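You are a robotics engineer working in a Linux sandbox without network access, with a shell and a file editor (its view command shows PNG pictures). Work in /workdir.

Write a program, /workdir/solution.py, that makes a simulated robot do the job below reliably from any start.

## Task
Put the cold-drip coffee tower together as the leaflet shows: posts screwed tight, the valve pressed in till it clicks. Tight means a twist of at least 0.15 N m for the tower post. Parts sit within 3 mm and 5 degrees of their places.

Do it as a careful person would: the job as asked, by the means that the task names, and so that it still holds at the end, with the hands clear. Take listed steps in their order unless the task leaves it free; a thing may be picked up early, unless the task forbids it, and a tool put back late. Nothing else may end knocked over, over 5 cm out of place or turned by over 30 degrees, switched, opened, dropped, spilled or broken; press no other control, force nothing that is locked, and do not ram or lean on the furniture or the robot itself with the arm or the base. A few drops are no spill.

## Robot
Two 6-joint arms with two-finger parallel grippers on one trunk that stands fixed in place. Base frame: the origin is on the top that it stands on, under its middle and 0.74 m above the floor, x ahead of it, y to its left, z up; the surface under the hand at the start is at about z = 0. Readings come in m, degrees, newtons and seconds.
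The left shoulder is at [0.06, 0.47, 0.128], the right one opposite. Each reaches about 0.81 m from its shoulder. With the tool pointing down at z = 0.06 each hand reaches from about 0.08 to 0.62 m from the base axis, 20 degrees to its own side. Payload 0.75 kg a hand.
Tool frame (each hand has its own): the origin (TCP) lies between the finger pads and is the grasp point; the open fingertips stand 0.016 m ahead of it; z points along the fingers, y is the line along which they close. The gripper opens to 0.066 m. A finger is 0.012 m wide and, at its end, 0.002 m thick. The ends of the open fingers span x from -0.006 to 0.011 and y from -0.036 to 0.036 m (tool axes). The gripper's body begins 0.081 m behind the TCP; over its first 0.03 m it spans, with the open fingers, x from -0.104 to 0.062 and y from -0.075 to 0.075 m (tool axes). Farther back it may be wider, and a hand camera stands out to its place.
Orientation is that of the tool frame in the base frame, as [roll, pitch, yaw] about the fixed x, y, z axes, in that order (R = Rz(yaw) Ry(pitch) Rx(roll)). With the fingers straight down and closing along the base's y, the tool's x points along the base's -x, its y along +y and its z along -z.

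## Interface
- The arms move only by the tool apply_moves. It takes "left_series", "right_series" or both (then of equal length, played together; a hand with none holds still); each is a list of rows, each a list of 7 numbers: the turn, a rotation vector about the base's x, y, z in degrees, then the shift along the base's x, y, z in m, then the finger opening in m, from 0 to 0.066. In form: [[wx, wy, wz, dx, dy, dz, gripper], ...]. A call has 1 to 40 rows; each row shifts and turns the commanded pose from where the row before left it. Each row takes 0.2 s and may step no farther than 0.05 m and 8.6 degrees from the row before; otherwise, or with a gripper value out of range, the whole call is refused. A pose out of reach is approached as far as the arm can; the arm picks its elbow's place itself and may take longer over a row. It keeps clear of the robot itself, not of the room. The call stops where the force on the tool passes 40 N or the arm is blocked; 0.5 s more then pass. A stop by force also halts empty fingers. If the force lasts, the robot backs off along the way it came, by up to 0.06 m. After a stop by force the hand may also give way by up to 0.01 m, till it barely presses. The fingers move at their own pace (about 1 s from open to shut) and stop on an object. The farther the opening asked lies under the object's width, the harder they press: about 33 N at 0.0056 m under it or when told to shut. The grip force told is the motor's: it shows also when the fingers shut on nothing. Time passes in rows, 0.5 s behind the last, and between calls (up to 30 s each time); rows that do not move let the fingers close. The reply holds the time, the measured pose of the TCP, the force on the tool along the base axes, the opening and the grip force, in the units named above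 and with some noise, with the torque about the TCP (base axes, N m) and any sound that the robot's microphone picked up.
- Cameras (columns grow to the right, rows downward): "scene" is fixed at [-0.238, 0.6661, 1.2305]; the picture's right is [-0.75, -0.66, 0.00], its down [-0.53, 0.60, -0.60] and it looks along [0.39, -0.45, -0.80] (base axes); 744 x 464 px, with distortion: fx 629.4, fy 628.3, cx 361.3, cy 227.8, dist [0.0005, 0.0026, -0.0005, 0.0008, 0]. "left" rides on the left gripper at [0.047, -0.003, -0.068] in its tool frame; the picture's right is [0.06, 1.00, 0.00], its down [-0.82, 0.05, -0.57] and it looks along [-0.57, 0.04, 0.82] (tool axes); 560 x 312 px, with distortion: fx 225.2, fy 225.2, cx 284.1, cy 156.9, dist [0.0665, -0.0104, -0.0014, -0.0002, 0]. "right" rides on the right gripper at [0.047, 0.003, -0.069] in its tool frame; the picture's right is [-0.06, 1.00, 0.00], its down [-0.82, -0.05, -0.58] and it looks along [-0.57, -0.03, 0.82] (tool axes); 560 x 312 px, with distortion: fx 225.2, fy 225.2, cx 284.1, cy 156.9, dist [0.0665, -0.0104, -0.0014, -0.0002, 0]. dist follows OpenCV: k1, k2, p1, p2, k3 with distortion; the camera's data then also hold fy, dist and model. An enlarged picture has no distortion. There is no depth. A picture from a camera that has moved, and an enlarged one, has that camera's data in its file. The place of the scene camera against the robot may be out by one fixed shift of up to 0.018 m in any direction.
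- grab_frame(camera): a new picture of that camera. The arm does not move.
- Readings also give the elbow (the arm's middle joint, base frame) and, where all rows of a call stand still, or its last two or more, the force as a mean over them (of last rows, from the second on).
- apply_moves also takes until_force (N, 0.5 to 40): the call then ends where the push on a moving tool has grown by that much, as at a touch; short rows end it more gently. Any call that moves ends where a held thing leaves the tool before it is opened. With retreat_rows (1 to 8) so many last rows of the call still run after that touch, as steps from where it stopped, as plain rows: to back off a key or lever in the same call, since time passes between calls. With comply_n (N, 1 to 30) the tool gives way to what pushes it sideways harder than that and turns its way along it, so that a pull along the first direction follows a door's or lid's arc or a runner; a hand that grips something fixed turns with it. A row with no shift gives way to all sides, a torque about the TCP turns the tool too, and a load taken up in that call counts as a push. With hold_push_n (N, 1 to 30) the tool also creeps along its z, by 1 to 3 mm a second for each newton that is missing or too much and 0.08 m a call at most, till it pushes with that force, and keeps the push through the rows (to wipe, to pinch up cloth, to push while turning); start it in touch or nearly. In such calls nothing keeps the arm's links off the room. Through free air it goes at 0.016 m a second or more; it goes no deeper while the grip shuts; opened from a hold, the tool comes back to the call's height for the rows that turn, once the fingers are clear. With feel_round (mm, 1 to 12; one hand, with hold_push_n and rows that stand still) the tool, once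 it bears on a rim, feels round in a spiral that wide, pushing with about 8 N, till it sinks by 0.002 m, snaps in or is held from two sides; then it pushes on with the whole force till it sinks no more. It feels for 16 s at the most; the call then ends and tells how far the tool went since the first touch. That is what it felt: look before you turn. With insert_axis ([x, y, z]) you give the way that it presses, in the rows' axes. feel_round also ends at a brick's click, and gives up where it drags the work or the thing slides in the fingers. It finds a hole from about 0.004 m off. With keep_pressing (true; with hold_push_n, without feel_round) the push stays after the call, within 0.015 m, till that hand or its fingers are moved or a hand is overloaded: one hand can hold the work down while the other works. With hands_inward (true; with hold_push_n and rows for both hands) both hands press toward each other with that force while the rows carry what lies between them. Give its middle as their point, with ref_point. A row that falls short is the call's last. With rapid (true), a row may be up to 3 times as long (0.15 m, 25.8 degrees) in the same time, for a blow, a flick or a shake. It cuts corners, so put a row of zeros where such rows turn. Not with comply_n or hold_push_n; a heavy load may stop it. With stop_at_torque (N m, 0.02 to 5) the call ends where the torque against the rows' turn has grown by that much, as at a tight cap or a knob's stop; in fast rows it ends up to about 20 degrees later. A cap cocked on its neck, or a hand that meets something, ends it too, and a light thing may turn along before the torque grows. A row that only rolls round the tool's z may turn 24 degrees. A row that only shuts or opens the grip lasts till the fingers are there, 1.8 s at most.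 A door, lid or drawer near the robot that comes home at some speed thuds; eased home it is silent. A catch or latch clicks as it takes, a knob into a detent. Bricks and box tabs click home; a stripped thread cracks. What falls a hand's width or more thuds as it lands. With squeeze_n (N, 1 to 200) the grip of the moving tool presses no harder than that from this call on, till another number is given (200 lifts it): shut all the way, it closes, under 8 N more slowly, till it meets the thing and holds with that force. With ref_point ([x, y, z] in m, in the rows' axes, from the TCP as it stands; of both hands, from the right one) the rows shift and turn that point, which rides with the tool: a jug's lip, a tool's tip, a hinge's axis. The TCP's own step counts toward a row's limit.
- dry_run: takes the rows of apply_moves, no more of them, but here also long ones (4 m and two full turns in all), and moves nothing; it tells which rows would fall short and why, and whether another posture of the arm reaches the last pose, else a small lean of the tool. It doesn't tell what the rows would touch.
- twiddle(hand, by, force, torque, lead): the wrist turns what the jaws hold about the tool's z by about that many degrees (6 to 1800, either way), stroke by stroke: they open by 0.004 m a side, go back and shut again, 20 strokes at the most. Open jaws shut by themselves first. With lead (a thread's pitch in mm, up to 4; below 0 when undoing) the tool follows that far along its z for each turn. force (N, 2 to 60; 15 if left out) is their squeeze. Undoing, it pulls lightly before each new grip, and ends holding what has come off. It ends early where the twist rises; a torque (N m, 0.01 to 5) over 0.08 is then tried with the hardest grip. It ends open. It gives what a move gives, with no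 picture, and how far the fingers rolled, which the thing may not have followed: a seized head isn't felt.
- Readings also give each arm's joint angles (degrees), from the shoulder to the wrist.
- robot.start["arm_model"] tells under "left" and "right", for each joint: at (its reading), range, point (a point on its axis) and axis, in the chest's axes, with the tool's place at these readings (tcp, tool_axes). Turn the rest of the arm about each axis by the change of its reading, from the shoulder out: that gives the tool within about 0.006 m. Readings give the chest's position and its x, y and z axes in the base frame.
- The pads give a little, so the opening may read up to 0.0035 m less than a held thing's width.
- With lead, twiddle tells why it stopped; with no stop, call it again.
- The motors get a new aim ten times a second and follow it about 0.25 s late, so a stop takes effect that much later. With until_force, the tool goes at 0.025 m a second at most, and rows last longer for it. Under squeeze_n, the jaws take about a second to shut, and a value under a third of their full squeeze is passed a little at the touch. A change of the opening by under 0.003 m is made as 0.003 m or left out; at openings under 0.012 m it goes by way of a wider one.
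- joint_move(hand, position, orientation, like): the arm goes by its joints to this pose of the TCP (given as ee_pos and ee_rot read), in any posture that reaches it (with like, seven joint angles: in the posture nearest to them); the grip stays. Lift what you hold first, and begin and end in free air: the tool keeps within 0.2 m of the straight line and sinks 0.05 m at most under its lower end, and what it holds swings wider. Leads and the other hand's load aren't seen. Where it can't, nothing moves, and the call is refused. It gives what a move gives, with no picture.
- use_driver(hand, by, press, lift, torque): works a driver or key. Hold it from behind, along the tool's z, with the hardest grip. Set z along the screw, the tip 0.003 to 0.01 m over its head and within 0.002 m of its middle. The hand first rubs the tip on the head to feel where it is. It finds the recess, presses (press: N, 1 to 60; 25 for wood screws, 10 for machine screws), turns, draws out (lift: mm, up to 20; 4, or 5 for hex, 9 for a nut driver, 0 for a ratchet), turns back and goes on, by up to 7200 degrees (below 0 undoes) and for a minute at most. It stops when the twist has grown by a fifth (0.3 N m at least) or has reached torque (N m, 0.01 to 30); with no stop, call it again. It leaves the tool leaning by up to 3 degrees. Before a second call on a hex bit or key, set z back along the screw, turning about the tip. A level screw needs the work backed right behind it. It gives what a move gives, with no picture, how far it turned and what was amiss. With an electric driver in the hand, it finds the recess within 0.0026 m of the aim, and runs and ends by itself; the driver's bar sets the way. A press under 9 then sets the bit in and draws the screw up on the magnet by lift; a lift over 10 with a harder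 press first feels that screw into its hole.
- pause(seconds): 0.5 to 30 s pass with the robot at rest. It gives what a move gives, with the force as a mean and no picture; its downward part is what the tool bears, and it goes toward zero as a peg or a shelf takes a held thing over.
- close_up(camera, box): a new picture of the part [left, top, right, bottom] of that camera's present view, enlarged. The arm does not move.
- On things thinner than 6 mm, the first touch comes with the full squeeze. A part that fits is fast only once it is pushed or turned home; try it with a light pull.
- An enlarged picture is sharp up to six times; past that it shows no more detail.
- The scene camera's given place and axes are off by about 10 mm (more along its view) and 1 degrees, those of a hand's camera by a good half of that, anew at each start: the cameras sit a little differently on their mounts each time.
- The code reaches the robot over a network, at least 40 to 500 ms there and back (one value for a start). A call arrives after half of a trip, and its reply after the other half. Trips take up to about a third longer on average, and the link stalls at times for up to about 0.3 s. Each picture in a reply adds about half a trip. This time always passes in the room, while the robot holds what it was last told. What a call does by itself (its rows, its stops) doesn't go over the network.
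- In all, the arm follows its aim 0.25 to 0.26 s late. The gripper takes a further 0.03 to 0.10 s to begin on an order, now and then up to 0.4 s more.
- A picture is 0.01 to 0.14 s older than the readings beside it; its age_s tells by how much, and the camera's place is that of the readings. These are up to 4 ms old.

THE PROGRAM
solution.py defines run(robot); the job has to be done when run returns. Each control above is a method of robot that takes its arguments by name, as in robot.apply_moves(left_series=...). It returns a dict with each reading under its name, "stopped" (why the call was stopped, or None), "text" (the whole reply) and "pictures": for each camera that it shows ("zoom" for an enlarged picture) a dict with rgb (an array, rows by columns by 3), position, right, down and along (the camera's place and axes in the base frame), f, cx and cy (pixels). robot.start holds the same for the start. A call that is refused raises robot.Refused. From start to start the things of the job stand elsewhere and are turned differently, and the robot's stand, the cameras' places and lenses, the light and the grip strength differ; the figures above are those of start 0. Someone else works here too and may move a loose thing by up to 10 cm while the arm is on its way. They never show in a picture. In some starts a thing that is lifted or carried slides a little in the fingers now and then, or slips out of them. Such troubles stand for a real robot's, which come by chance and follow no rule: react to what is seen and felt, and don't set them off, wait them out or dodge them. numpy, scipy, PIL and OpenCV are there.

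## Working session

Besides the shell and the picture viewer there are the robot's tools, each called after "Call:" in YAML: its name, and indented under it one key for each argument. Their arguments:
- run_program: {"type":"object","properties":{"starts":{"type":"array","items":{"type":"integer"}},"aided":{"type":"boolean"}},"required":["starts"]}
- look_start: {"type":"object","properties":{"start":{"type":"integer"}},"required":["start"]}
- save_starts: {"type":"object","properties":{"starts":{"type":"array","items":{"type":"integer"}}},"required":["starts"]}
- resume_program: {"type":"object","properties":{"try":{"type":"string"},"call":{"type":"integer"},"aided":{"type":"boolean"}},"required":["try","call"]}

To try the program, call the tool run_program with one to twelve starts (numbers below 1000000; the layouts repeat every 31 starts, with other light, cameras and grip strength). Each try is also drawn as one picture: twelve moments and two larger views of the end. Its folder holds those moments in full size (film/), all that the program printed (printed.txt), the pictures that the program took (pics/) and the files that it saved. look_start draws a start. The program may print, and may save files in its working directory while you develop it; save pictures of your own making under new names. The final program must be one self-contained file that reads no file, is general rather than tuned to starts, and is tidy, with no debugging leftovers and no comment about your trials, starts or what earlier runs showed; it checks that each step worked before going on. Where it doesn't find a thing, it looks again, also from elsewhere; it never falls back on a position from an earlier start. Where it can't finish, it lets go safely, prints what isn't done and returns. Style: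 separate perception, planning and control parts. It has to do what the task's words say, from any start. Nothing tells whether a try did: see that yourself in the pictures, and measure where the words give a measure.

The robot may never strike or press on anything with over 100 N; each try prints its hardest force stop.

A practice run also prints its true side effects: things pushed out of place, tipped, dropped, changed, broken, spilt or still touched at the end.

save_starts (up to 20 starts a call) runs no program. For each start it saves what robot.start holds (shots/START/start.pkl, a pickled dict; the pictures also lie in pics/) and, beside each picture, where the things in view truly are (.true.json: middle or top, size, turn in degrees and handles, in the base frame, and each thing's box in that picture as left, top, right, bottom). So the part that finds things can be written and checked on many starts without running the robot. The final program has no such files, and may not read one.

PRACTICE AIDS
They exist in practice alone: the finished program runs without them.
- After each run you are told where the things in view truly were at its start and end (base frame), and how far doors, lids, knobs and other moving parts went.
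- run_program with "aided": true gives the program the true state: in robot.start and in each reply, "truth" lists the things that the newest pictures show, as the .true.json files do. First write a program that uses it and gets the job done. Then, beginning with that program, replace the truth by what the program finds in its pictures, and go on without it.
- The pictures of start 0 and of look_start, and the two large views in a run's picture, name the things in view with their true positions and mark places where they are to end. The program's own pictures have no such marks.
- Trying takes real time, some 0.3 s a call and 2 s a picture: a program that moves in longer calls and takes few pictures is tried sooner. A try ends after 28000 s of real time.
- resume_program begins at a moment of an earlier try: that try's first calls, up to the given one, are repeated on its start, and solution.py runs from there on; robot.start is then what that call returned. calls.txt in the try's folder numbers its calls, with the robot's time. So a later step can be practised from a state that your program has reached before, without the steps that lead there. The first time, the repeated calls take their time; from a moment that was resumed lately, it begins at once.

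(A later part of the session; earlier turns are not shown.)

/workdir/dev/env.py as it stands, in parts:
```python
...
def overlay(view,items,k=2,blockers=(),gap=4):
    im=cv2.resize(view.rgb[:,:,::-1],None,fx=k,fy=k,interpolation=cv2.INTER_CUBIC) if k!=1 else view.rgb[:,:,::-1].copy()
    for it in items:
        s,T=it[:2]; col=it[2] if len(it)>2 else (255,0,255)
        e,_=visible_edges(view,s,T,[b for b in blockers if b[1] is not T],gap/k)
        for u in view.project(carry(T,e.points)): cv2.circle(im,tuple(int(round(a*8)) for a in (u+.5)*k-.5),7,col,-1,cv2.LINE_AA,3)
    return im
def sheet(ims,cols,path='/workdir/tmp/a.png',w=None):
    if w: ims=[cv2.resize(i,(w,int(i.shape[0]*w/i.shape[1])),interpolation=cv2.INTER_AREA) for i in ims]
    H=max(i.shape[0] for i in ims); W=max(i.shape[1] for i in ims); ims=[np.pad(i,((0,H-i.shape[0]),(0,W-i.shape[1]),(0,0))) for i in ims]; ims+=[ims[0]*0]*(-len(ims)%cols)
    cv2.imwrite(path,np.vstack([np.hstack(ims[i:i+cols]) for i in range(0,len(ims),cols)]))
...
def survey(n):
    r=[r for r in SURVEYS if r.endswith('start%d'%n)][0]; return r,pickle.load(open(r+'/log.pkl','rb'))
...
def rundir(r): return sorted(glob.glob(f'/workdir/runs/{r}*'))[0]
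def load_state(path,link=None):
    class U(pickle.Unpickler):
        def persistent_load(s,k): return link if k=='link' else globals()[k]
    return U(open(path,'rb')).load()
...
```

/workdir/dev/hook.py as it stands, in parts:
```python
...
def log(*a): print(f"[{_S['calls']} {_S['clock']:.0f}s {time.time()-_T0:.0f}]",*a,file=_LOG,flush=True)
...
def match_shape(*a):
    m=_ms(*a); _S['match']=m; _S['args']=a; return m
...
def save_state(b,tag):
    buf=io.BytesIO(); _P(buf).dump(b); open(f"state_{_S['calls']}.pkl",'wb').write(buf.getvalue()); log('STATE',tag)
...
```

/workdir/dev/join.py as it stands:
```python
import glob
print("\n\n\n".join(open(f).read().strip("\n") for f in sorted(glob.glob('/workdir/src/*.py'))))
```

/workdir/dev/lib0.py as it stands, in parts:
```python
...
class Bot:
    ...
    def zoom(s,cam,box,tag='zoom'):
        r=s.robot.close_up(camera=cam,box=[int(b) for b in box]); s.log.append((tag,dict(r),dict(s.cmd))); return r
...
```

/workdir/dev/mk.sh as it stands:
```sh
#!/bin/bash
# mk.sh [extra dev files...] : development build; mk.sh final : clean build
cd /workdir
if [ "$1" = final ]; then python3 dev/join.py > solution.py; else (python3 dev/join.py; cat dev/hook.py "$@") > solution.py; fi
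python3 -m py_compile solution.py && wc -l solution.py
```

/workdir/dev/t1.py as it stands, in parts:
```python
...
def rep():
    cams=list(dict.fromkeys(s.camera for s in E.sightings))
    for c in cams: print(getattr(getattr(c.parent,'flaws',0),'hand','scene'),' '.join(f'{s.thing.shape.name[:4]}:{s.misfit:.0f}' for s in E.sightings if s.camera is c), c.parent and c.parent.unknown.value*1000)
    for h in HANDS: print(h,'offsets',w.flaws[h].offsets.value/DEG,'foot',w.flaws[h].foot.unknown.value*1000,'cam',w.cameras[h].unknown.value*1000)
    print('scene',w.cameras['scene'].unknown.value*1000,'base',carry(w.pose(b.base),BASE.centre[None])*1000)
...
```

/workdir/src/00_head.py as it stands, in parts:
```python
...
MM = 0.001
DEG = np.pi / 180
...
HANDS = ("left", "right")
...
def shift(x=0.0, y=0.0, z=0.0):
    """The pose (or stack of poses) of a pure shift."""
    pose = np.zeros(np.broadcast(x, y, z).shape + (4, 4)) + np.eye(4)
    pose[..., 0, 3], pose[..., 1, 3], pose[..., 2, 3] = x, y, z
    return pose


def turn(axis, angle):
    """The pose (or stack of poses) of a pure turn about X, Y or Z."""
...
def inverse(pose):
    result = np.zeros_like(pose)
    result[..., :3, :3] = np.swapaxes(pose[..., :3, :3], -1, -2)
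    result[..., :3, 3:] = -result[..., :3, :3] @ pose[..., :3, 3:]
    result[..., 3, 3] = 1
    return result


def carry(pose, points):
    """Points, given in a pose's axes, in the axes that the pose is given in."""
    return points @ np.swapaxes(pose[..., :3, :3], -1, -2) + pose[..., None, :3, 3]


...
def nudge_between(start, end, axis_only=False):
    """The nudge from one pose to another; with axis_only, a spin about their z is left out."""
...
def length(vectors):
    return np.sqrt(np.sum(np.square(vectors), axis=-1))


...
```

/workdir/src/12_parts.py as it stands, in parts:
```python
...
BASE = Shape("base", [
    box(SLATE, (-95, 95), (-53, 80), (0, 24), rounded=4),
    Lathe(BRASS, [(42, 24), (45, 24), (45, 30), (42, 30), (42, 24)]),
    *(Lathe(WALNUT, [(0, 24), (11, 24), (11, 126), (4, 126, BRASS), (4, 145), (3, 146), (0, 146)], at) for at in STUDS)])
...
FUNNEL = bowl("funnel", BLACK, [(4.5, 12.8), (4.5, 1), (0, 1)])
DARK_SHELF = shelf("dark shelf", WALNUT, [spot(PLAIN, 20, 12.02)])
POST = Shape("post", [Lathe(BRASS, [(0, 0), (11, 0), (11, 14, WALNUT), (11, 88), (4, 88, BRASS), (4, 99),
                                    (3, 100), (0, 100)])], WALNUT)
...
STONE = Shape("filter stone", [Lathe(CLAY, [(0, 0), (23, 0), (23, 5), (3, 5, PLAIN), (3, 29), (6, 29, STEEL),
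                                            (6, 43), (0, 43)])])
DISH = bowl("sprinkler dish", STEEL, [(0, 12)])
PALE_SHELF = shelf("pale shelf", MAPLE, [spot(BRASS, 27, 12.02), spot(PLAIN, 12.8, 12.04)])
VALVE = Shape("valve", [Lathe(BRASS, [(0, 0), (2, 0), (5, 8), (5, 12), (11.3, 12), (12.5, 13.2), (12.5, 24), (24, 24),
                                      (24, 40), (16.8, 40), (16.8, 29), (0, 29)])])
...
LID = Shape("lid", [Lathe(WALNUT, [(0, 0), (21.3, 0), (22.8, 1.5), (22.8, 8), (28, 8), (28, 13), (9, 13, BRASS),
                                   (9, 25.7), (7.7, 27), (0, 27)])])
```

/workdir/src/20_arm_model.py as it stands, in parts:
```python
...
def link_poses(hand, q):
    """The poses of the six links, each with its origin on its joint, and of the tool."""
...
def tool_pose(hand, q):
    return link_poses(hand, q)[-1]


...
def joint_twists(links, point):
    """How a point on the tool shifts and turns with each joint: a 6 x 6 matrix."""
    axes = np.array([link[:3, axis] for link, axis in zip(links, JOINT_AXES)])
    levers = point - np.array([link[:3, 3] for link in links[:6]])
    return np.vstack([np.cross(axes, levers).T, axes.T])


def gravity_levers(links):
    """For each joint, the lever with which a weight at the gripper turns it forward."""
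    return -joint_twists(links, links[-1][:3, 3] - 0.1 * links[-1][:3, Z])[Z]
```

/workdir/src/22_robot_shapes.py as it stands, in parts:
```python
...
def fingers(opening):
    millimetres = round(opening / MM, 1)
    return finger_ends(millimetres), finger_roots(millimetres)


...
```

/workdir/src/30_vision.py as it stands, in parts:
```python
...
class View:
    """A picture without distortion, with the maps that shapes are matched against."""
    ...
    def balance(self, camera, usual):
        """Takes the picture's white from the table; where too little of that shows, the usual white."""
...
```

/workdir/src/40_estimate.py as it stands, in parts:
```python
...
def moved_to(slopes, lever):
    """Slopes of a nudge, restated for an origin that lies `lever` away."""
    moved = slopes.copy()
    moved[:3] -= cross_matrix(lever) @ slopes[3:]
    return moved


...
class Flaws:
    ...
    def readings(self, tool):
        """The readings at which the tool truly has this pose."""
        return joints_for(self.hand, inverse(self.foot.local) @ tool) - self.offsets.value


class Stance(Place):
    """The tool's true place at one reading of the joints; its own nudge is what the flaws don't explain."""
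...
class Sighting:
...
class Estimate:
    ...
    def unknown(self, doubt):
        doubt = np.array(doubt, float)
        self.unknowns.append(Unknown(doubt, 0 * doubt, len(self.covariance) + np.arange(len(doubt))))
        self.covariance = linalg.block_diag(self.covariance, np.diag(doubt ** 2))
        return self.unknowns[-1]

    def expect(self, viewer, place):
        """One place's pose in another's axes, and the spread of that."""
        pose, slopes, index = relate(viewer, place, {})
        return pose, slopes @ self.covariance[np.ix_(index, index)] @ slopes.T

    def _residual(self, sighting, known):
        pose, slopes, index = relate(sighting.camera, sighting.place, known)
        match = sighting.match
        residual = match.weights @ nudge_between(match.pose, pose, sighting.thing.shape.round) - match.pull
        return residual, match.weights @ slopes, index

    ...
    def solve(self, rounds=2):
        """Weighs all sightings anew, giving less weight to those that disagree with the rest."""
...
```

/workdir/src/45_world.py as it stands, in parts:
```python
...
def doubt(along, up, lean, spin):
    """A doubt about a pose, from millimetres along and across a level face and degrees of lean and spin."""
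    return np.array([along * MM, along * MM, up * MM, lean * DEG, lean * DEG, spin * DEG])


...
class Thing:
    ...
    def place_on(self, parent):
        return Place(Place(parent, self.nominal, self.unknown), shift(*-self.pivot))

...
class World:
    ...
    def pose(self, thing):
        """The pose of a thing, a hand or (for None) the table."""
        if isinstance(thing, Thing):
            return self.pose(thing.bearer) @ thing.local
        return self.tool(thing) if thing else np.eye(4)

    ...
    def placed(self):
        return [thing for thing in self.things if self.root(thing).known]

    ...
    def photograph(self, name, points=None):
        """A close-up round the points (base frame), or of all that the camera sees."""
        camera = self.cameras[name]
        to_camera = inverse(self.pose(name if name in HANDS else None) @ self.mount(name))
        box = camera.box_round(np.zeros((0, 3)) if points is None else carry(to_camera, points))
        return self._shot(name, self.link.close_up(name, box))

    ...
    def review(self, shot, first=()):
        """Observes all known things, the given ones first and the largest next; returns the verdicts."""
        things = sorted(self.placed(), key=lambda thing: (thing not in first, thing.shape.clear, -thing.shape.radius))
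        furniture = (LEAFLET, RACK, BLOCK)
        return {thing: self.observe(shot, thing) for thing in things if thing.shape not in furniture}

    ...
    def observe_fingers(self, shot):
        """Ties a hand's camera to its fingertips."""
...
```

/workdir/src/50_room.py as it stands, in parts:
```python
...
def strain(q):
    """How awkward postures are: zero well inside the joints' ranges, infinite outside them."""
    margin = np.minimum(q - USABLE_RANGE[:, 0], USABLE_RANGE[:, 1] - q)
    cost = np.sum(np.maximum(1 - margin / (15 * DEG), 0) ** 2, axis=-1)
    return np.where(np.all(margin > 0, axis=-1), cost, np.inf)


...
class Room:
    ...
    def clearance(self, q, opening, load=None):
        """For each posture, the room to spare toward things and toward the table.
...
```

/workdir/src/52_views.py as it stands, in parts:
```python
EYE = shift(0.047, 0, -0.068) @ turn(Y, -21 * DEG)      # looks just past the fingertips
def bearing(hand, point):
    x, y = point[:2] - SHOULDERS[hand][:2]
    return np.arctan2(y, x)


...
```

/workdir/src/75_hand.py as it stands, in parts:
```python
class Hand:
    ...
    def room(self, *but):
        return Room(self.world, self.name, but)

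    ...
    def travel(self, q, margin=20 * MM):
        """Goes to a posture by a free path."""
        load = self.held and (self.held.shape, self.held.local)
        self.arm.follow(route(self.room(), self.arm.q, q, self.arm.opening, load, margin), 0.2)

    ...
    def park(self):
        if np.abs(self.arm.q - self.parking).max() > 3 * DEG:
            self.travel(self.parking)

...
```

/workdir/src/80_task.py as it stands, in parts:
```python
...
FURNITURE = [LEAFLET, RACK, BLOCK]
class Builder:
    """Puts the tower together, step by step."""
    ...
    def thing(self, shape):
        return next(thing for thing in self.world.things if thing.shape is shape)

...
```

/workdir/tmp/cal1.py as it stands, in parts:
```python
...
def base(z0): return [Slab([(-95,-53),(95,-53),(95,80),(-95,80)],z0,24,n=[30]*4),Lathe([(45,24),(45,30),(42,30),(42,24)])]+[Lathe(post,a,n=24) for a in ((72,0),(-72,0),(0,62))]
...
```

```bash
cd /workdir && cat > dev/t4.py <<'EOF'
exec(open('/workdir/dev/env.py').read())
import json
R=rundir('012'); b=load_state(R+'/state_34.pkl'); w=b.world; E=w.estimate
cams=list(dict.fromkeys(s.camera for s in E.sightings))
files=sorted(glob.glob(R+'/pics/*zoom.json'))[4:16]
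c=cams[8]; E.sightings=[s for s in E.sightings if s.camera is not c and s.thing.shape not in FURNITURE]; E.solve(4)
ims=[]
for c,f in zip(cams[1:],files):
    z=json.load(open(f)); z['rgb']=cv2.imread(f[:-4]+'png')[:,:,::-1].copy(); v=View(z); v.balance(c.pose,v.white)
    g,sp=E.expect(c,c.parent); ends,roots=fingers(.066); m=match_shape(v,ends,g,sp+np.diag(doubt(1,1,1,1))**2,[(roots,g)]); e=nudge_between(g,m.pose)
    gb,sp=E.expect(c,b.base.place_on(None)); mb=match_shape(v,BASE,gb,np.diag(doubt(10,10,2,2))**2,[(ends,g),(roots,g)])
    eb=nudge_between(gb,mb.pose) if mb else np.zeros(6)
    print(c.parent.flaws.hand,'fing',e[:3]*1000,e[3:]/DEG,round(m.support,2),'base',eb[:3]*1000,eb[3:]/DEG,mb and round(mb.support,2),'stance',c.parent.unknown.value*1000)
    if c in cams[7:11]: ims.append(overlay(v,[(ends,g),(BASE,gb)],2))
for h in HANDS: print(h,'offsets',w.flaws[h].offsets.value/DEG,'foot',w.flaws[h].foot.unknown.value*1000,'cam',w.cameras[h].unknown.value*1000)
sheet(ims,2,w=800)
EOF
python3 dev/t4.py
```

```text
left fing [ 0.04 -0.18  0.28] [ 0.16 -0.09 -0.01] 0.74 base [-0.04 -0.1  -0.33] [ 0.15 -0.16  0.  ] 0.84 stance [-0.32 -0.04 -0.02  0.83  2.01 -0.05]
left fing [-0.1  -0.19 -0.03] [-0.54  0.02 -0.35] 0.65 base [-1.04  0.22 -7.38] [ 0.28 -0.98  0.08] 0.68 stance [ 0.12 -0.15  0.21  0.5   0.16 -0.72]
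left fing [ 0.04  0.13 -0.32] [ 0.05 -0.21 -0.02] 0.8 base [ 0.01 -0.25  0.24] [ 0.04 -0.08  0.02] 0.75 stance [ 0.13 -0.09  0.03 -0.12 -1.33  0.  ]
left fing [-0.01 -0.13  0.24] [ 0.04 -0.08 -0.03] 0.75 base [-0.03  0.03 -0.2 ] [ 0.04  0.02 -0.01] 0.79 stance [ 0.12 -0.03 -0.12  0.3   0.35 -0.72]
left fing [ 0.09 -0.03 -0.04] [ 0.1  -0.28 -0.03] 0.79 base [-2.39  2.12  1.32] [-1.69  0.57  0.71] 0.92 stance [-0.11  0.01 -0.16  0.75  0.66 -0.57]
left fing [ 0.05  0.11 -0.21] [ 0.08 -0.18 -0.03] 0.75 base [0. 0. 0.] [0. 0. 0.] None stance [ 0.09  0.23  0.05  0.61 -0.99  1.86]
right fing [-0.03  0.16 -0.22] [-0.53  0.53  0.19] 0.7 base [-0.22 -0.02 -0.55] [ 0.19 -0.02  0.03] 0.94 stance [-0.24  0.09 -0.14 -1.    1.34  0.5 ]
right fing [0.26 0.04 0.4 ] [-1.07 -0.32  0.33] 0.65 base [-3.72 -1.68 -1.13] [ 0.5  -0.77 -0.56] 0.9 stance [ 0.  0.  0.  0. -0. -0.]
right fing [ 0.33  0.37 -0.21] [-0.66  0.05  0.66] 0.61 base [ 0.25 -0.3   0.13] [ 0.2  -0.14  0.13] 0.81 stance [ 0.14 -0.1  -0.06  0.25  1.07  1.45]
right fing [-0.02 -0.2   0.44] [-0.63  0.24  0.06] 0.71 base [ 0.11 -0.2   2.17] [ 0.11  0.1  -0.01] 0.87 stance [ 0.19  0.08  0.26  0.6  -1.76 -2.98]
right fing [-0.11 -0.33  0.68] [-0.35  0.21 -0.1 ] 0.72 base [ 0.43 -0.44  1.52] [ 0.01 -0.37 -0.13] 0.89 stance [-0.24 -0.18  0.17  2.15  1.02 -2.73]
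right fing [ 0.6   0.59 -0.55] [ 0.3  -0.79  0.74] 0.84 base [0. 0. 0.] [0. 0. 0.] None stance [ 0.11  0.08 -0.21 -2.26 -1.6   2.62]
left offsets [-0.64  0.03  0.07  2.22  0.64 -2.53] foot [ 2.16 -3.73  0.02  1.57 -0.4  -7.64] cam [ -0.83   6.21   1.84   4.65 -13.58   0.78]
right offsets [ 0.1  -0.19 -0.21 -0.49 -1.6  -0.95] foot [-4.31 -1.45  0.33  0.19  7.45 -9.26] cam [-8.81 -0.86  6.04 11.04  0.94 12.22]
```

```bash
cd /workdir && cat > dev/t4.py <<'EOF'
exec(open('/workdir/dev/env.py').read())
import json
R=rundir('012'); b=load_state(R+'/state_34.pkl'); w=b.world; E=w.estimate
cams=list(dict.fromkeys(s.camera for s in E.sightings))
files=sorted(glob.glob(R+'/pics/*zoom.json'))[4:16]
c=cams[8]; E.sightings=[s for s in E.sightings if s.camera is not c and s.thing.shape not in FURNITURE and s.misfit<100]; E.solve(4)
z=json.load(open(files[7])); z['rgb']=cv2.imread(files[7][:-4]+'png')[:,:,::-1].copy(); v=View(z); v.balance(c.pose,v.white); g,sp=E.expect(c,c.parent); ends,roots=fingers(.066)
pl=b.base.place_on(None); gb,sp=E.expect(c,pl); mb=match_shape(v,BASE,gb,np.diag(doubt(10,10,2,2))**2,[(ends,g),(roots,g)])
for k in range(3): mb=match_shape(v,BASE,mb.pose,np.diag(doubt(1,1,.3,.3))**2,[(ends,g),(roots,g)])
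E.sightings.append(Sighting(c,pl,mb,b.base))
def rep():
    for c in cams[1:]: print(getattr(getattr(c.parent,'flaws',0),'hand','scene'),' '.join(f'{s.thing.shape.name[:4]}:{s.misfit:.0f}' for s in E.sightings if s.camera is c), c.parent and c.parent.unknown.value*1000)
    for h in HANDS: print(h,'offsets',w.flaws[h].offsets.value/DEG,'foot',w.flaws[h].foot.unknown.value*1000,'cam',w.cameras[h].unknown.value*1000)
E.solve(8); rep()
E.sightings=[s for s in E.sightings if s.thing.shape.name!='fingers']; E.solve(8); rep()
EOF
python3 dev/t4.py
```

```text
left fing:0 base:4 post:3 post:5 post:3 filt:11 valv:5 cara:3 flas:8 cup:2 [-0.32 -0.04 -0.01  0.83  2.02 -0.06]
left fing:5 base:5 post:3 post:1 post:10 filt:4 flas:15 [ 0.12 -0.15  0.21  0.5   0.17 -0.72]
left fing:1 base:1 post:3 filt:5 valv:2 cara:5 [ 0.13 -0.09  0.03 -0.12 -1.34  0.  ]
left fing:1 base:0 dark:2 pale:2 post:1 post:7 post:7 funn:1 cara:6 [ 0.11 -0.02 -0.12  0.3   0.35 -0.73]
left fing:2 dark:4 pale:1 cara:8 [-0.11  0.02 -0.17  0.76  0.66 -0.57]
left fing:1 pale:2 cara:27 [ 0.09  0.24  0.05  0.62 -0.99  1.87]
right fing:3 base:2 dark:2 pale:1 lid:3 cara:5 [-0.23  0.1  -0.13 -0.96  1.3   0.51]
right base:344 [-0.01 -0.02 -0.   -0.13  0.07  0.08]
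right fing:21 base:7 dark:2 pale:2 valv:3 funn:1 cara:7 [ 0.14 -0.1  -0.05  0.24  1.04  1.4 ]
right fing:10 post:2 post:3 post:3 cup:2 base:4 cara:7 [ 0.18  0.09  0.26  0.62 -1.69 -2.98]
right fing:2 base:6 pale:2 post:5 filt:5 valv:1 cara:7 flas:6 cup:13 [-0.24 -0.17  0.18  2.19  1.01 -2.7 ]
right fing:4 pale:3 post:3 post:1 filt:105 spri:2 cara:8 flas:6 cup:8 [ 0.12  0.08 -0.21 -2.29 -1.67  2.59]
left offsets [-0.64  0.03  0.07  2.22  0.64 -2.53] foot [ 2.17 -3.71  0.02  1.55 -0.41 -7.64] cam [ -0.83   6.21   1.84   4.65 -13.57   0.78]
right offsets [ 0.11 -0.19 -0.21 -0.5  -1.6  -0.94] foot [-4.31 -1.47  0.32  0.13  7.44 -9.26] cam [-8.8  -0.87  6.05 10.94  0.88 12.17]
left base:4 post:3 post:5 post:3 filt:11 valv:5 cara:3 flas:8 cup:1 [-0.28 -0.09  0.05  0.4   1.49 -0.01]
left base:5 post:4 post:1 post:11 filt:5 flas:10 [ 0.15 -0.08  0.23  0.18  0.45 -0.07]
left base:1 post:3 filt:5 valv:2 cara:5 [ 0.08 -0.02 -0.01  0.91 -0.56  0.03]
left base:0 dark:1 pale:1 post:1 post:7 post:7 funn:1 cara:6 [ 0.08 -0.05 -0.05  0.14 -0.28 -1.6 ]
left dark:4 pale:1 cara:8 [-0.1  -0.01 -0.18  0.82  0.7  -0.41]
left pale:2 cara:24 [ 0.1   0.2   0.02  0.73 -1.04  1.83]
right base:2 dark:2 pale:1 lid:3 cara:5 [-0.15  0.16 -0.05 -0.74  0.59  0.78]
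right base:172 [-0.04 -0.04 -0.01 -0.31  0.23  0.24]
right base:6 dark:2 pale:2 valv:3 funn:1 cara:7 [ 0.16 -0.04  0.01 -0.05  0.41  0.96]
right post:2 post:3 post:3 cup:2 base:4 cara:6 [ 0.13  0.05  0.15 -0.45 -0.3  -2.32]
right base:6 pale:2 post:5 filt:5 valv:1 cara:6 flas:6 cup:16 [-0.28 -0.23  0.15  2.33  1.47 -2.27]
right pale:3 post:4 post:2 filt:103 spri:2 cara:7 flas:5 cup:9 [ 0.13  0.06 -0.24 -3.02 -2.38  2.05]
left offsets [-0.64  0.05 -0.22  2.2   0.9  -2.34] foot [ 2.22 -2.97  0.71  2.13 -1.49 -7.44] cam [ -0.77   5.99   4.27   6.06 -13.21  -2.17]
right offsets [ 0.18 -0.18 -0.24 -0.57 -1.57 -0.14] foot [-4.27 -2.16  0.12 -1.09  7.23 -9.17] cam [-8.34 -1.31  6.55  8.93 -1.01  0.05]
```

```bash
cd /workdir && python3 - <<'EOF'
s=open('dev/t4.py').read()
s=s.replace("E.solve(8); rep()\nE.sight","""import inspect
src=open('/workdir/src/40_estimate.py').read(); ns={}; exec(src[src.index('class Estimate'):].replace('misfit / 20','misfit / 2000'),globals(),ns)
E.sightings=[s for s in E.sightings if s.misfit<60]
solve=lambda n: ns['Estimate'].solve(E,n)
solve(8); rep()
E.sight""").replace("!='fingers']; E.solve(8)","!='fingers']; solve(8)")
open('dev/t4.py','w').write(s)
EOF
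python3 dev/t4.py | grep right
```

```text
right fing:5 base:2 dark:2 pale:1 lid:3 cara:4 [-0.16  0.15 -0.02  0.14  0.48  0.2 ]
right base:9 [-0.21 -0.31 -0.13 -3.65  1.98  2.37]
right fing:24 base:8 dark:2 pale:2 valv:3 funn:1 cara:8 [ 0.27 -0.09 -0.02  0.23  0.49  0.28]
right fing:12 post:2 post:2 post:3 cup:2 base:5 cara:6 [ 0.01  0.23  0.2   0.95 -0.33 -2.51]
right fing:4 base:7 pale:2 post:6 filt:6 valv:1 cara:7 flas:9 cup:12 [-0.15 -0.05  0.27  3.32  0.26 -2.57]
right fing:6 pale:3 post:5 post:2 spri:2 cara:8 flas:6 cup:9 [ 0.2   0.05 -0.3  -2.9  -3.39  2.05]
right offsets [ 0.21 -0.16 -0.21 -0.58 -1.57 -0.84] foot [-4.36 -1.68  0.13 -0.81  7.96 -9.11] cam [-8.75 -0.94  6.09  9.5  -0.48 12.2 ]
right base:2 dark:2 pale:1 lid:3 cara:5 [-0.03  0.19  0.06 -0.19 -0.4   0.56]
right base:5 [-0.13 -0.17 -0.02 -2.05  1.38  1.57]
right base:6 dark:2 pale:2 valv:3 funn:1 cara:7 [ 0.22 -0.03  0.05 -0.41 -0.11  0.39]
right post:2 post:3 post:3 cup:2 base:5 cara:5 [-0.03  0.13  0.08 -0.6   0.94 -1.6 ]
right base:7 pale:2 post:6 filt:6 valv:1 cara:7 flas:9 cup:14 [-0.26 -0.2   0.18  3.1   1.6  -2.23]
right pale:3 post:6 post:2 spri:2 cara:7 flas:5 cup:9 [ 0.18  0.05 -0.32 -3.73 -3.49  1.57]
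right offsets [ 0.26 -0.15 -0.29 -0.63 -1.51 -0.05] foot [-4.34 -2.52  0.3  -1.86  7.56 -9.22] cam [-8.5  -1.3   7.39  7.63 -2.46  0.09]
```

```bash
cd /workdir && cat > dev/x2.py <<'EOF'
def dev_run(robot):
    Stance.DOUBT=[1*MM]*3+[0.3*DEG]*3
    b=Builder(robot); w=b.world; b.survey(); rng=np.random.default_rng(1)
    for h in b.hands.values():
        seen=[]; T=[t for t in w.placed() if t.shape in (BASE,DARK_SHELF,PALE_SHELF,POST,LID,VALVE,FUNNEL,DISH,STONE)]
        for k in range(20):
            t=b.base if k%2==0 else T[rng.integers(len(T))]; c=carry(w.pose(t),t.shape.centre[None])[0]
            n=300; eyes=shift(*c)@turn(Z,bearing(h.name,c)+rng.uniform(-90,90,n)*DEG)@turn(Y,(90+rng.uniform(30,88,n))*DEG)@turn(Z,rng.uniform(-180,180,n)*DEG)@shift(z=-rng.uniform(.22,.36,n))
            q=h.flaws.readings(eyes@inverse(EYE)); q=q[strain(q)<.5]
            if not len(q): continue
            a,tb=h.room().clearance(q,.066); q=q[(a>.03)&(tb>.039)]
            if not len(q): continue
            d=np.min([length(q-s) for s in seen] or [np.ones(len(q))],axis=0); q=q[d.argmax()]
            try: h.travel(q,.03)
            except Trouble as e: log(e); continue
            seen.append(q); s=w.photograph(h.name); s.stances[h.name].sides=h.arm.sides.copy(); w.observe_fingers(s); w.review(s,[t]); w.estimate.solve(1)
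        h.park()
    save_state(b,'end'); pickle.dump(robot.start['truth'],open('truth.pkl','wb'))
EOF
dev/mk.sh dev/x2.py
```

```text
2298 solution.py
```

Call:
run_program:
  starts: [0,14]
  aided: true

```text
start 0: the program ran to its end; ended at 424 s after 120 calls; force stops 0; side effects: none; picture: runs/013_start0/film.png
truly, at the start (base frame, m): coffee tower base middle [0.187, -0.078, 0.073], turned 87.0 degrees; coffee carafe middle [0.338, 0.053, 0.036], turned 118.0 degrees; carafe funnel middle [0.009, 0.15, 0.01], turned -9.0 degrees; dark tower shelf middle [0.23, 0.29, 0.018], turned -90.0 degrees; pale tower shelf middle [0.368, 0.373, 0.015], turned 77.0 degrees; grounds cup middle [0.511, -0.364, 0.037], turned -118.0 degrees; filter stone middle [0.259, -0.37, 0.022], turned -27.0 degrees; sprinkler dish middle [0.423, -0.497, 0.01], turned -168.0 degrees; water flask middle [0.219, -0.476, 0.04], turned -95.0 degrees; flask lid middle [0.509, -0.139, 0.014], turned 76.0 degrees; tower post middle [0.105, -0.206, 0.05], turned -84.0 degrees; tower post middle [0.284, -0.24, 0.05], turned -70.0 degrees; tower post middle [0.164, -0.241, 0.05], turned -111.0 degrees; drip valve middle [0.403, -0.062, 0.02], turned 23.0 degrees; leaflet middle [0.556, 0.289, 0.133], turned -91.0 degrees
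truly, at the end (base frame, m): coffee tower base middle [0.187, -0.078, 0.073], turned 87.0 degrees; coffee carafe middle [0.338, 0.053, 0.036], turned 118.0 degrees; carafe funnel middle [0.009, 0.15, 0.01], turned -9.0 degrees; dark tower shelf middle [0.23, 0.29, 0.018], turned -90.0 degrees; pale tower shelf middle [0.368, 0.373, 0.015], turned 77.0 degrees; grounds cup middle [0.511, -0.364, 0.037], turned -118.0 degrees; filter stone middle [0.259, -0.37, 0.022], turned -27.0 degrees; sprinkler dish middle [0.423, -0.497, 0.01], turned -168.0 degrees; water flask middle [0.219, -0.476, 0.04], turned -95.0 degrees; flask lid middle [0.509, -0.139, 0.014], turned 76.0 degrees; tower post middle [0.105, -0.206, 0.05], turned -84.0 degrees; tower post middle [0.284, -0.24, 0.05], turned -70.0 degrees; tower post middle [0.164, -0.241, 0.05], turned -111.0 degrees; drip valve middle [0.403, -0.062, 0.02], turned 23.0 degrees; leaflet middle [0.556, 0.289, 0.133], turned -91.0 degrees
real 269s, in calls 216s, calls 120, cwd /workdir/runs/013_start0

start 14: the program ran to its end; ended at 424 s after 124 calls; force stops 0; side effects: none; picture: runs/013_start14/film.png
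truly, at the start (base frame, m): coffee tower base middle [0.237, -0.08, 0.073], turned -88.0 degrees; coffee carafe middle [0.366, 0.122, 0.036], turned -28.0 degrees; carafe funnel middle [0.383, -0.121, 0.01], turned 171.0 degrees; dark tower shelf middle [0.163, 0.237, 0.013], turned 82.0 degrees; pale tower shelf middle [0.363, 0.321, 0.018], turned -85.0 degrees; grounds cup middle [0.306, -0.309, 0.037], turned 179.0 degrees; filter stone middle [0.219, -0.338, 0.022], turned 166.0 degrees; sprinkler dish middle [0.515, -0.432, 0.01], turned 110.0 degrees; water flask middle [0.498, -0.212, 0.04], turned -59.0 degrees; flask lid middle [0.287, -0.429, 0.014], turned -59.0 degrees; tower post middle [0.108, -0.15, 0.05], turned -105.0 degrees; tower post middle [0.195, -0.244, 0.05], turned -106.0 degrees; tower post middle [0.206, -0.406, 0.05], turned -55.0 degrees; drip valve middle [0.606, -0.209, 0.02], turned 130.0 degrees; leaflet middle [0.591, 0.178, 0.133], turned -86.0 degrees
truly, at the end (base frame, m): coffee tower base middle [0.237, -0.08, 0.073], turned -88.0 degrees; coffee carafe middle [0.366, 0.122, 0.036], turned -28.0 degrees; carafe funnel middle [0.383, -0.121, 0.01], turned 171.0 degrees; dark tower shelf middle [0.163, 0.237, 0.013], turned 82.0 degrees; pale tower shelf middle [0.363, 0.321, 0.018], turned -85.0 degrees; grounds cup middle [0.306, -0.309, 0.037], turned 179.0 degrees; filter stone middle [0.219, -0.338, 0.022], turned 166.0 degrees; sprinkler dish middle [0.515, -0.432, 0.01], turned 110.0 degrees; water flask middle [0.498, -0.212, 0.04], turned -59.0 degrees; flask lid middle [0.287, -0.429, 0.014], turned -59.0 degrees; tower post middle [0.108, -0.15, 0.05], turned -105.0 degrees; tower post middle [0.195,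 -0.244, 0.05], turned -106.0 degrees; tower post middle [0.206, -0.406, 0.05], turned -55.0 degrees; drip valve middle [0.606, -0.209, 0.02], turned 130.0 degrees
real 264s, in calls 212s, calls 124, cwd /workdir/runs/013_start14
```

```bash
cd /workdir && cat > dev/t5.py <<'EOF'
exec(open('/workdir/dev/env.py').read())
for R in sorted(glob.glob('/workdir/runs/013_*')):
    b=load_state(sorted(glob.glob(R+'/state_*.pkl'))[-1]); w=b.world; E=w.estimate
    E.sightings=[s for s in E.sightings if s.thing.shape not in FURNITURE and s.camera.parent is not None and not s.thing.shape.clear]; E.solve(3); E.sightings=[s for s in E.sightings if s.misfit<30]; E.solve(2)
    rec={r['call']:r for r in pickle.load(open(R+'/rec.pkl','rb'))}; rq=[r for r in rec.values()]
    n=len(E.covariance); H=np.zeros((n,n)); g=np.zeros(n); known={}; x0=np.concatenate([u.value for u in E.unknowns]); d0=np.concatenate([u.doubt for u in E.unknowns])
    for s in E.sightings:
        r,J,i=E._residual(s,known); H[np.ix_(i,i)]+=J.T@J; g[i]+=J.T@(J@x0[i]-r)
    ST=list(dict.fromkeys(s.camera.parent for s in E.sightings))
    for s in ST: s.sides=min((r for r in rq if r['hand']==s.flaws.hand),key=lambda r:length(r['q']-s.q))['sides']
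    def lev(s): return gravity_levers(link_poses(s.flaws.hand,s.q))
    def rolltq(s):
        T=tool_pose(s.flaws.hand,s.q); return T[Z,Y]
    def lv(s): l=lev(s); l[5]=0.03*rolltq(s); return l
    F={'scale':lambda s:s.q,'sin':lambda s:np.sin(s.q),'cos':lambda s:np.cos(s.q),'sin2':lambda s:np.sin(2*s.q),'cos2':lambda s:np.cos(2*s.q),'sag':lambda s:lv(s)/[1,.3,.3,.1,.1,.03],'play':lambda s:np.tanh(lv(s)/[1,.02,.02,.005,.005,.003]),'side':lambda s:s.sides}
    def ev(feats,eps=(.25,.08),jn=0,dh=0,show=False):
        C=np.diag(d0**2)
        for h in HANDS:
            S=[s for s in ST if s.flaws.hand==h]; idx=np.concatenate([s.unknown.index for s in S]); L=[link_poses(h,s.q) for s in S]; TW=[joint_twists(l,l[-1][:3,3]) for l in L]
            K=linalg.block_diag(*[np.diag([eps[0]*MM]*3+[eps[1]*DEG]*3)**2+(jn*DEG)**2*t@t.T for t in TW])
            for f,a in feats:
                P=np.vstack([t*F[f](s) for t,s in zip(TW,S)])*np.array(a)*DEG; K=K+P@P.T
            if dh:
                P=np.vstack([np.hstack([moved_to(np.kron(np.eye(2),l[k][:3,:3]),l[-1][:3,3]-l[k][:3,3]) for k in range(6)]) for l in L])*np.tile([dh[0]*MM]*3+[dh[1]*DEG]*3,6); K=K+P@P.T
            C[np.ix_(idx,idx)]=K
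        Lc=np.linalg.cholesky(C+1e-16*np.eye(n)); A=np.eye(n)+Lc.T@H@Lc; y=Lc.T@g; z=np.linalg.solve(A,y)
        if show:
            x=Lc@z
            for h in HANDS:
                S=[s for s in ST if s.flaws.hand==h]; idx=np.concatenate([s.unknown.index for s in S]); al=np.linalg.solve(C[np.ix_(idx,idx)],x[idx]); TW=[joint_twists(l,l[-1][:3,3]) for l in [link_poses(h,s.q) for s in S]]
                for f,a in feats: P=np.vstack([t*F[f](s) for t,s in zip(TW,S)])*np.array(a)*DEG; print('   ',h,f,(P.T@al)*a)
                print('   ',h,'foot',x[w.flaws[h].foot.unknown.index]*1000,'off',x[w.flaws[h].offsets.index]/DEG)
        return 0.5*y@z-0.5*np.linalg.slogdet(A)[1]
    e0=ev([]); print(R[-10:],len(ST),'stances')
    print(' eps',[(e,round(ev([],e)-e0)) for e in [(.12,.04),(.25,.15),(.5,.15),(.5,.25)]],'jn',[(j,round(ev([],(.15,.05),j)-e0)) for j in (.05,.1,.2)],'dh',[(d,round(ev([],dh=d)-e0)) for d in [(.5,0),(0,.1),(0,.3),(1,.2)]])
    print(' ',{f:round(ev([(f,.2)])-e0) for f in F},'sincos',round(ev([('sin',.2),('cos',.2)])-e0))
    print('  all',round(ev([(f,.15) for f in F],(.15,.05),dh=(.5,.1),show=True)-e0))
EOF
python3 dev/t5.py; grep -c ":N" runs/013*/log.txt
```

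```text
013_start0 51 stances
 eps [((0.12, 0.04), -125), ((0.25, 0.15), 31), ((0.5, 0.15), 48), ((0.5, 0.25), 59)] jn [(0.05, -29), (0.1, -40), (0.2, -77)] dh [((0.5, 0), 66), ((0, 0.1), -6), ((0, 0.3), -19), ((1, 0.2), 248)]
  {'scale': -17, 'sin': -12, 'cos': -9, 'sin2': -19, 'cos2': -16, 'sag': -5, 'play': -7, 'side': -25} sincos -18
    left scale [ 0.   -0.04 -0.01 -0.    0.01 -0.05]
    left sin [-0.02 -0.02  0.02  0.   -0.    0.03]
    left cos [ 0.03 -0.03  0.    0.02  0.    0.03]
    left sin2 [ 0.02  0.06 -0.04  0.01  0.05  0.02]
    left cos2 [ 0.03 -0.07  0.01 -0.   -0.01 -0.03]
    left sag [ 0.    0.05 -0.05 -0.01  0.01 -0.05]
    left play [0.   0.   0.   0.03 0.04 0.04]
    left side [ 0.    0.02  0.03 -0.    0.02  0.07]
    left foot [ 1.48 -1.82  0.15  1.78  0.32 -5.15] off [-0.53 -0.03  0.03  2.07  0.76 -2.25]
    right scale [ 0.06  0.04  0.1   0.05 -0.01 -0.03]
    right sin [ 0.01  0.03 -0.02  0.05 -0.02  0.08]
    right cos [-0.02  0.02 -0.08  0.05 -0.03 -0.  ]
    right sin2 [-0.    0.04  0.04  0.02 -0.02 -0.04]
    right cos2 [ 0.05 -0.02 -0.03 -0.01  0.02  0.01]
    right sag [ 0.    0.03  0.03  0.06 -0.14  0.12]
    right play [ 0.   -0.02 -0.02  0.03  0.01 -0.02]
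    right side [-0.01 -0.01  0.01  0.02  0.01 -0.02]
    right foot [-3.23 -2.31  0.22 -3.22  6.77 -6.69] off [ 0.33 -0.29 -0.29 -0.72 -1.36 -0.79]
  all 156
13_start14 51 stances
 eps [((0.12, 0.04), -16), ((0.25, 0.15), -39), ((0.5, 0.15), -33), ((0.5, 0.25), -80)] jn [(0.05, -17), (0.1, -61), (0.2, -144)] dh [((0.5, 0), 39), ((0, 0.1), 4), ((0, 0.3), -11), ((1, 0.2), 23)]
  {'scale': -12, 'sin': -8, 'cos': -11, 'sin2': -12, 'cos2': -17, 'sag': -4, 'play': -8, 'side': -22} sincos -13
    left scale [-0.02 -0.03 -0.02  0.04  0.01  0.04]
    left sin [ 0.05 -0.02 -0.02 -0.03 -0.01 -0.16]
    left cos [-0.03 -0.    0.01  0.06 -0.01  0.  ]
    left sin2 [ 0.    0.05 -0.06  0.01 -0.06  0.05]
    left cos2 [ 0.04  0.02  0.    0.01  0.02 -0.06]
    left sag [ 0.    0.04 -0.04  0.08 -0.06  0.06]
    left play [ 0.    0.01  0.    0.03  0.02 -0.01]
    left side [-0.02  0.01  0.01  0.01 -0.01 -0.04]
    left foot [ 1.66 -1.74  0.92  2.    2.1  -6.17] off [-0.82  0.06 -0.21  1.61 -0.75 -1.3 ]
    right scale [ 0.01  0.01  0.07  0.02 -0.01  0.  ]
    right sin [ 0.02  0.01 -0.01  0.    0.01  0.02]
    right cos [ 0.   -0.01 -0.07  0.09 -0.    0.02]
    right sin2 [ 0.02  0.02  0.   -0.   -0.02  0.03]
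    right cos2 [ 0.02 -0.    0.01 -0.08 -0.06 -0.02]
    right sag [ 0.    0.05 -0.08 -0.08 -0.02  0.04]
    right play [ 0.   -0.01 -0.02 -0.    0.   -0.01]
    right side [ 0.02 -0.01  0.01  0.01  0.01  0.01]
    right foot [ 0.65 -4.71  1.23 -0.6   4.51 -2.43] off [-0.73 -0.07 -0.22  0.81  0.45  1.1 ]
  all -30
runs/013_start0/log.txt:5
runs/013_start14/log.txt:6
```

```bash
cd /workdir && python3 - <<'EOF'
s=open('dev/t5.py').read()
s=s[:s.index("    e0=ev([])")]
s=s.replace("*np.tile([dh[0]*MM]*3+[dh[1]*DEG]*3,6); K=K+P@P.T","*(np.array(dh)*([MM]*3+[DEG]*3)).ravel(); K=K+P@P.T; PP[h]=P").replace("if dh:","if dh is not None:").replace("dh=0,show=False):","dh=None,show=False):\n        PP={}")
s=s.replace("                print('   ',h,'foot'","                if dh is not None: print((PP[h].T@al).reshape(6,6)*dh)\n                print('   ',h,'foot'")
s+='''    e0=ev([]); print(R[-10:]); D=np.zeros((6,6))
    T=np.zeros((6,6))
    for i in range(6):
        for j in range(6): d=D.copy(); d[i,j]=2 if j<3 else .4; T[i,j]=ev([],dh=d)-e0
    print(T.round()); d=np.tile([1.5]*3+[.15]*3,(6,1)); print(ev([],dh=d,show=True)-e0,[round(ev([],e,dh=d)-e0) for e in [(.12,.04),(.12,.08),(.25,.04)]],{f:round(ev([(f,.1)],dh=d)-e0) for f in F})
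'''
open('dev/t6.py','w').write(s)
EOF
python3 dev/t6.py
```

```text
013_start0
[[ 2. -5. -1. -5.  0. -0.]
 [-1. -5. -3. -6.  0. -5.]
 [-3. -5. -2.  0.  0. -4.]
 [-3.  1.  1.  0.  2. -5.]
 [48.  1.  7. -0.  2. -4.]
 [48. 10. 19. -0.  1. -1.]]
[[ 0.81 -0.09 -0.52  0.06 -0.   -0.02]
 [ 0.14 -0.09  0.97 -0.04 -0.   -0.01]
 [ 0.29 -0.09  0.2   0.01 -0.    0.05]
 [ 0.29  0.28  0.01  0.01  0.01 -0.06]
 [ 0.59  0.28  0.17 -0.01  0.01  0.01]
 [ 0.59  0.55 -0.77 -0.01 -0.11 -0.17]]
    left foot [ 1.47 -1.5  -0.15  2.8   0.32 -4.95] off [-0.52 -0.08  0.01  2.06  0.8  -2.28]
[[ 0.53 -0.2   0.62 -0.04 -0.01  0.02]
 [ 0.16 -0.2   0.93 -0.02 -0.01 -0.06]
 [ 0.35 -0.2  -0.19 -0.   -0.01  0.07]
 [ 0.35  0.36  0.2  -0.   -0.01 -0.04]
 [ 1.1   0.36 -0.42 -0.   -0.01 -0.01]
 [ 1.1  -2.74 -2.18 -0.   -0.52  0.6 ]]
    right foot [-3.2  -2.6   0.18 -2.71  6.25 -6.59] off [ 0.4  -0.21 -0.12 -0.69 -1.46 -0.79]
242.24942192062736 [231, 244, 240] {'scale': 233, 'sin': 238, 'cos': 235, 'sin2': 231, 'cos2': 236, 'sag': 239, 'play': 236, 'side': 225}
13_start14
[[-0. -4.  1. -5. -0.  1.]
 [ 1. -4. -1. -5. -0. -4.]
 [-4. -4. -4.  0. -0. -5.]
 [-4. -5. -1.  0. -0. -5.]
 [ 6. -5. -4.  0. -0. -4.]
 [ 6. -5. 29.  0. 12. -1.]]
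[[ 1.53 -0.06  0.55  0.02  0.01 -0.02]
 [ 0.27 -0.06  0.74 -0.02  0.01  0.05]
 [ 0.03 -0.06 -0.2   0.    0.    0.05]
 [ 0.03  0.08  0.25  0.    0.   -0.04]
 [ 0.2   0.08 -0.42  0.01  0.   -0.  ]
 [ 0.2   0.33 -0.95  0.01 -0.09 -0.1 ]]
    left foot [ 1.58 -1.55  0.16  2.11  2.34 -6.  ] off [-0.84  0.04 -0.22  1.7  -0.77 -1.37]
[[-0.56  0.12  1.85  0.06 -0.01 -0.03]
 [ 0.37  0.12  1.54 -0.03 -0.01  0.02]
 [ 0.96  0.12 -0.11  0.01 -0.01 -0.  ]
 [ 0.96 -0.06 -0.17  0.01  0.01  0.04]
 [ 0.79 -0.06 -0.06 -0.01  0.01 -0.  ]
 [ 0.79 -0.37 -0.57 -0.01 -0.05  0.13]]
    right foot [ 0.71 -4.89  0.53  0.5   4.07 -2.47] off [-0.77 -0.03 -0.08  0.85  0.4   1.11]
20.981100858654827 [35, 22, 38] {'scale': 11, 'sin': 16, 'cos': 14, 'sin2': 11, 'cos2': 9, 'sag': 17, 'play': 15, 'side': 3}
```

```bash
cd /workdir && cat > dev/t7.py <<'EOF'
exec(open('/workdir/dev/env.py').read())
R=rundir('012'); ims=[]
for f in ('052','059'):
    im=cv2.imread(f'{R}/pics/{f}_zoom.png')[:,130:440]; im=cv2.resize(im,None,fx=2.5,fy=2.5,interpolation=cv2.INTER_CUBIC); ims.append(np.clip((im.astype(float)-130)*2+130,0,255).astype(np.uint8))
sheet(ims,2)
EOF
python3 dev/t7.py
```

```text
(no output)
```

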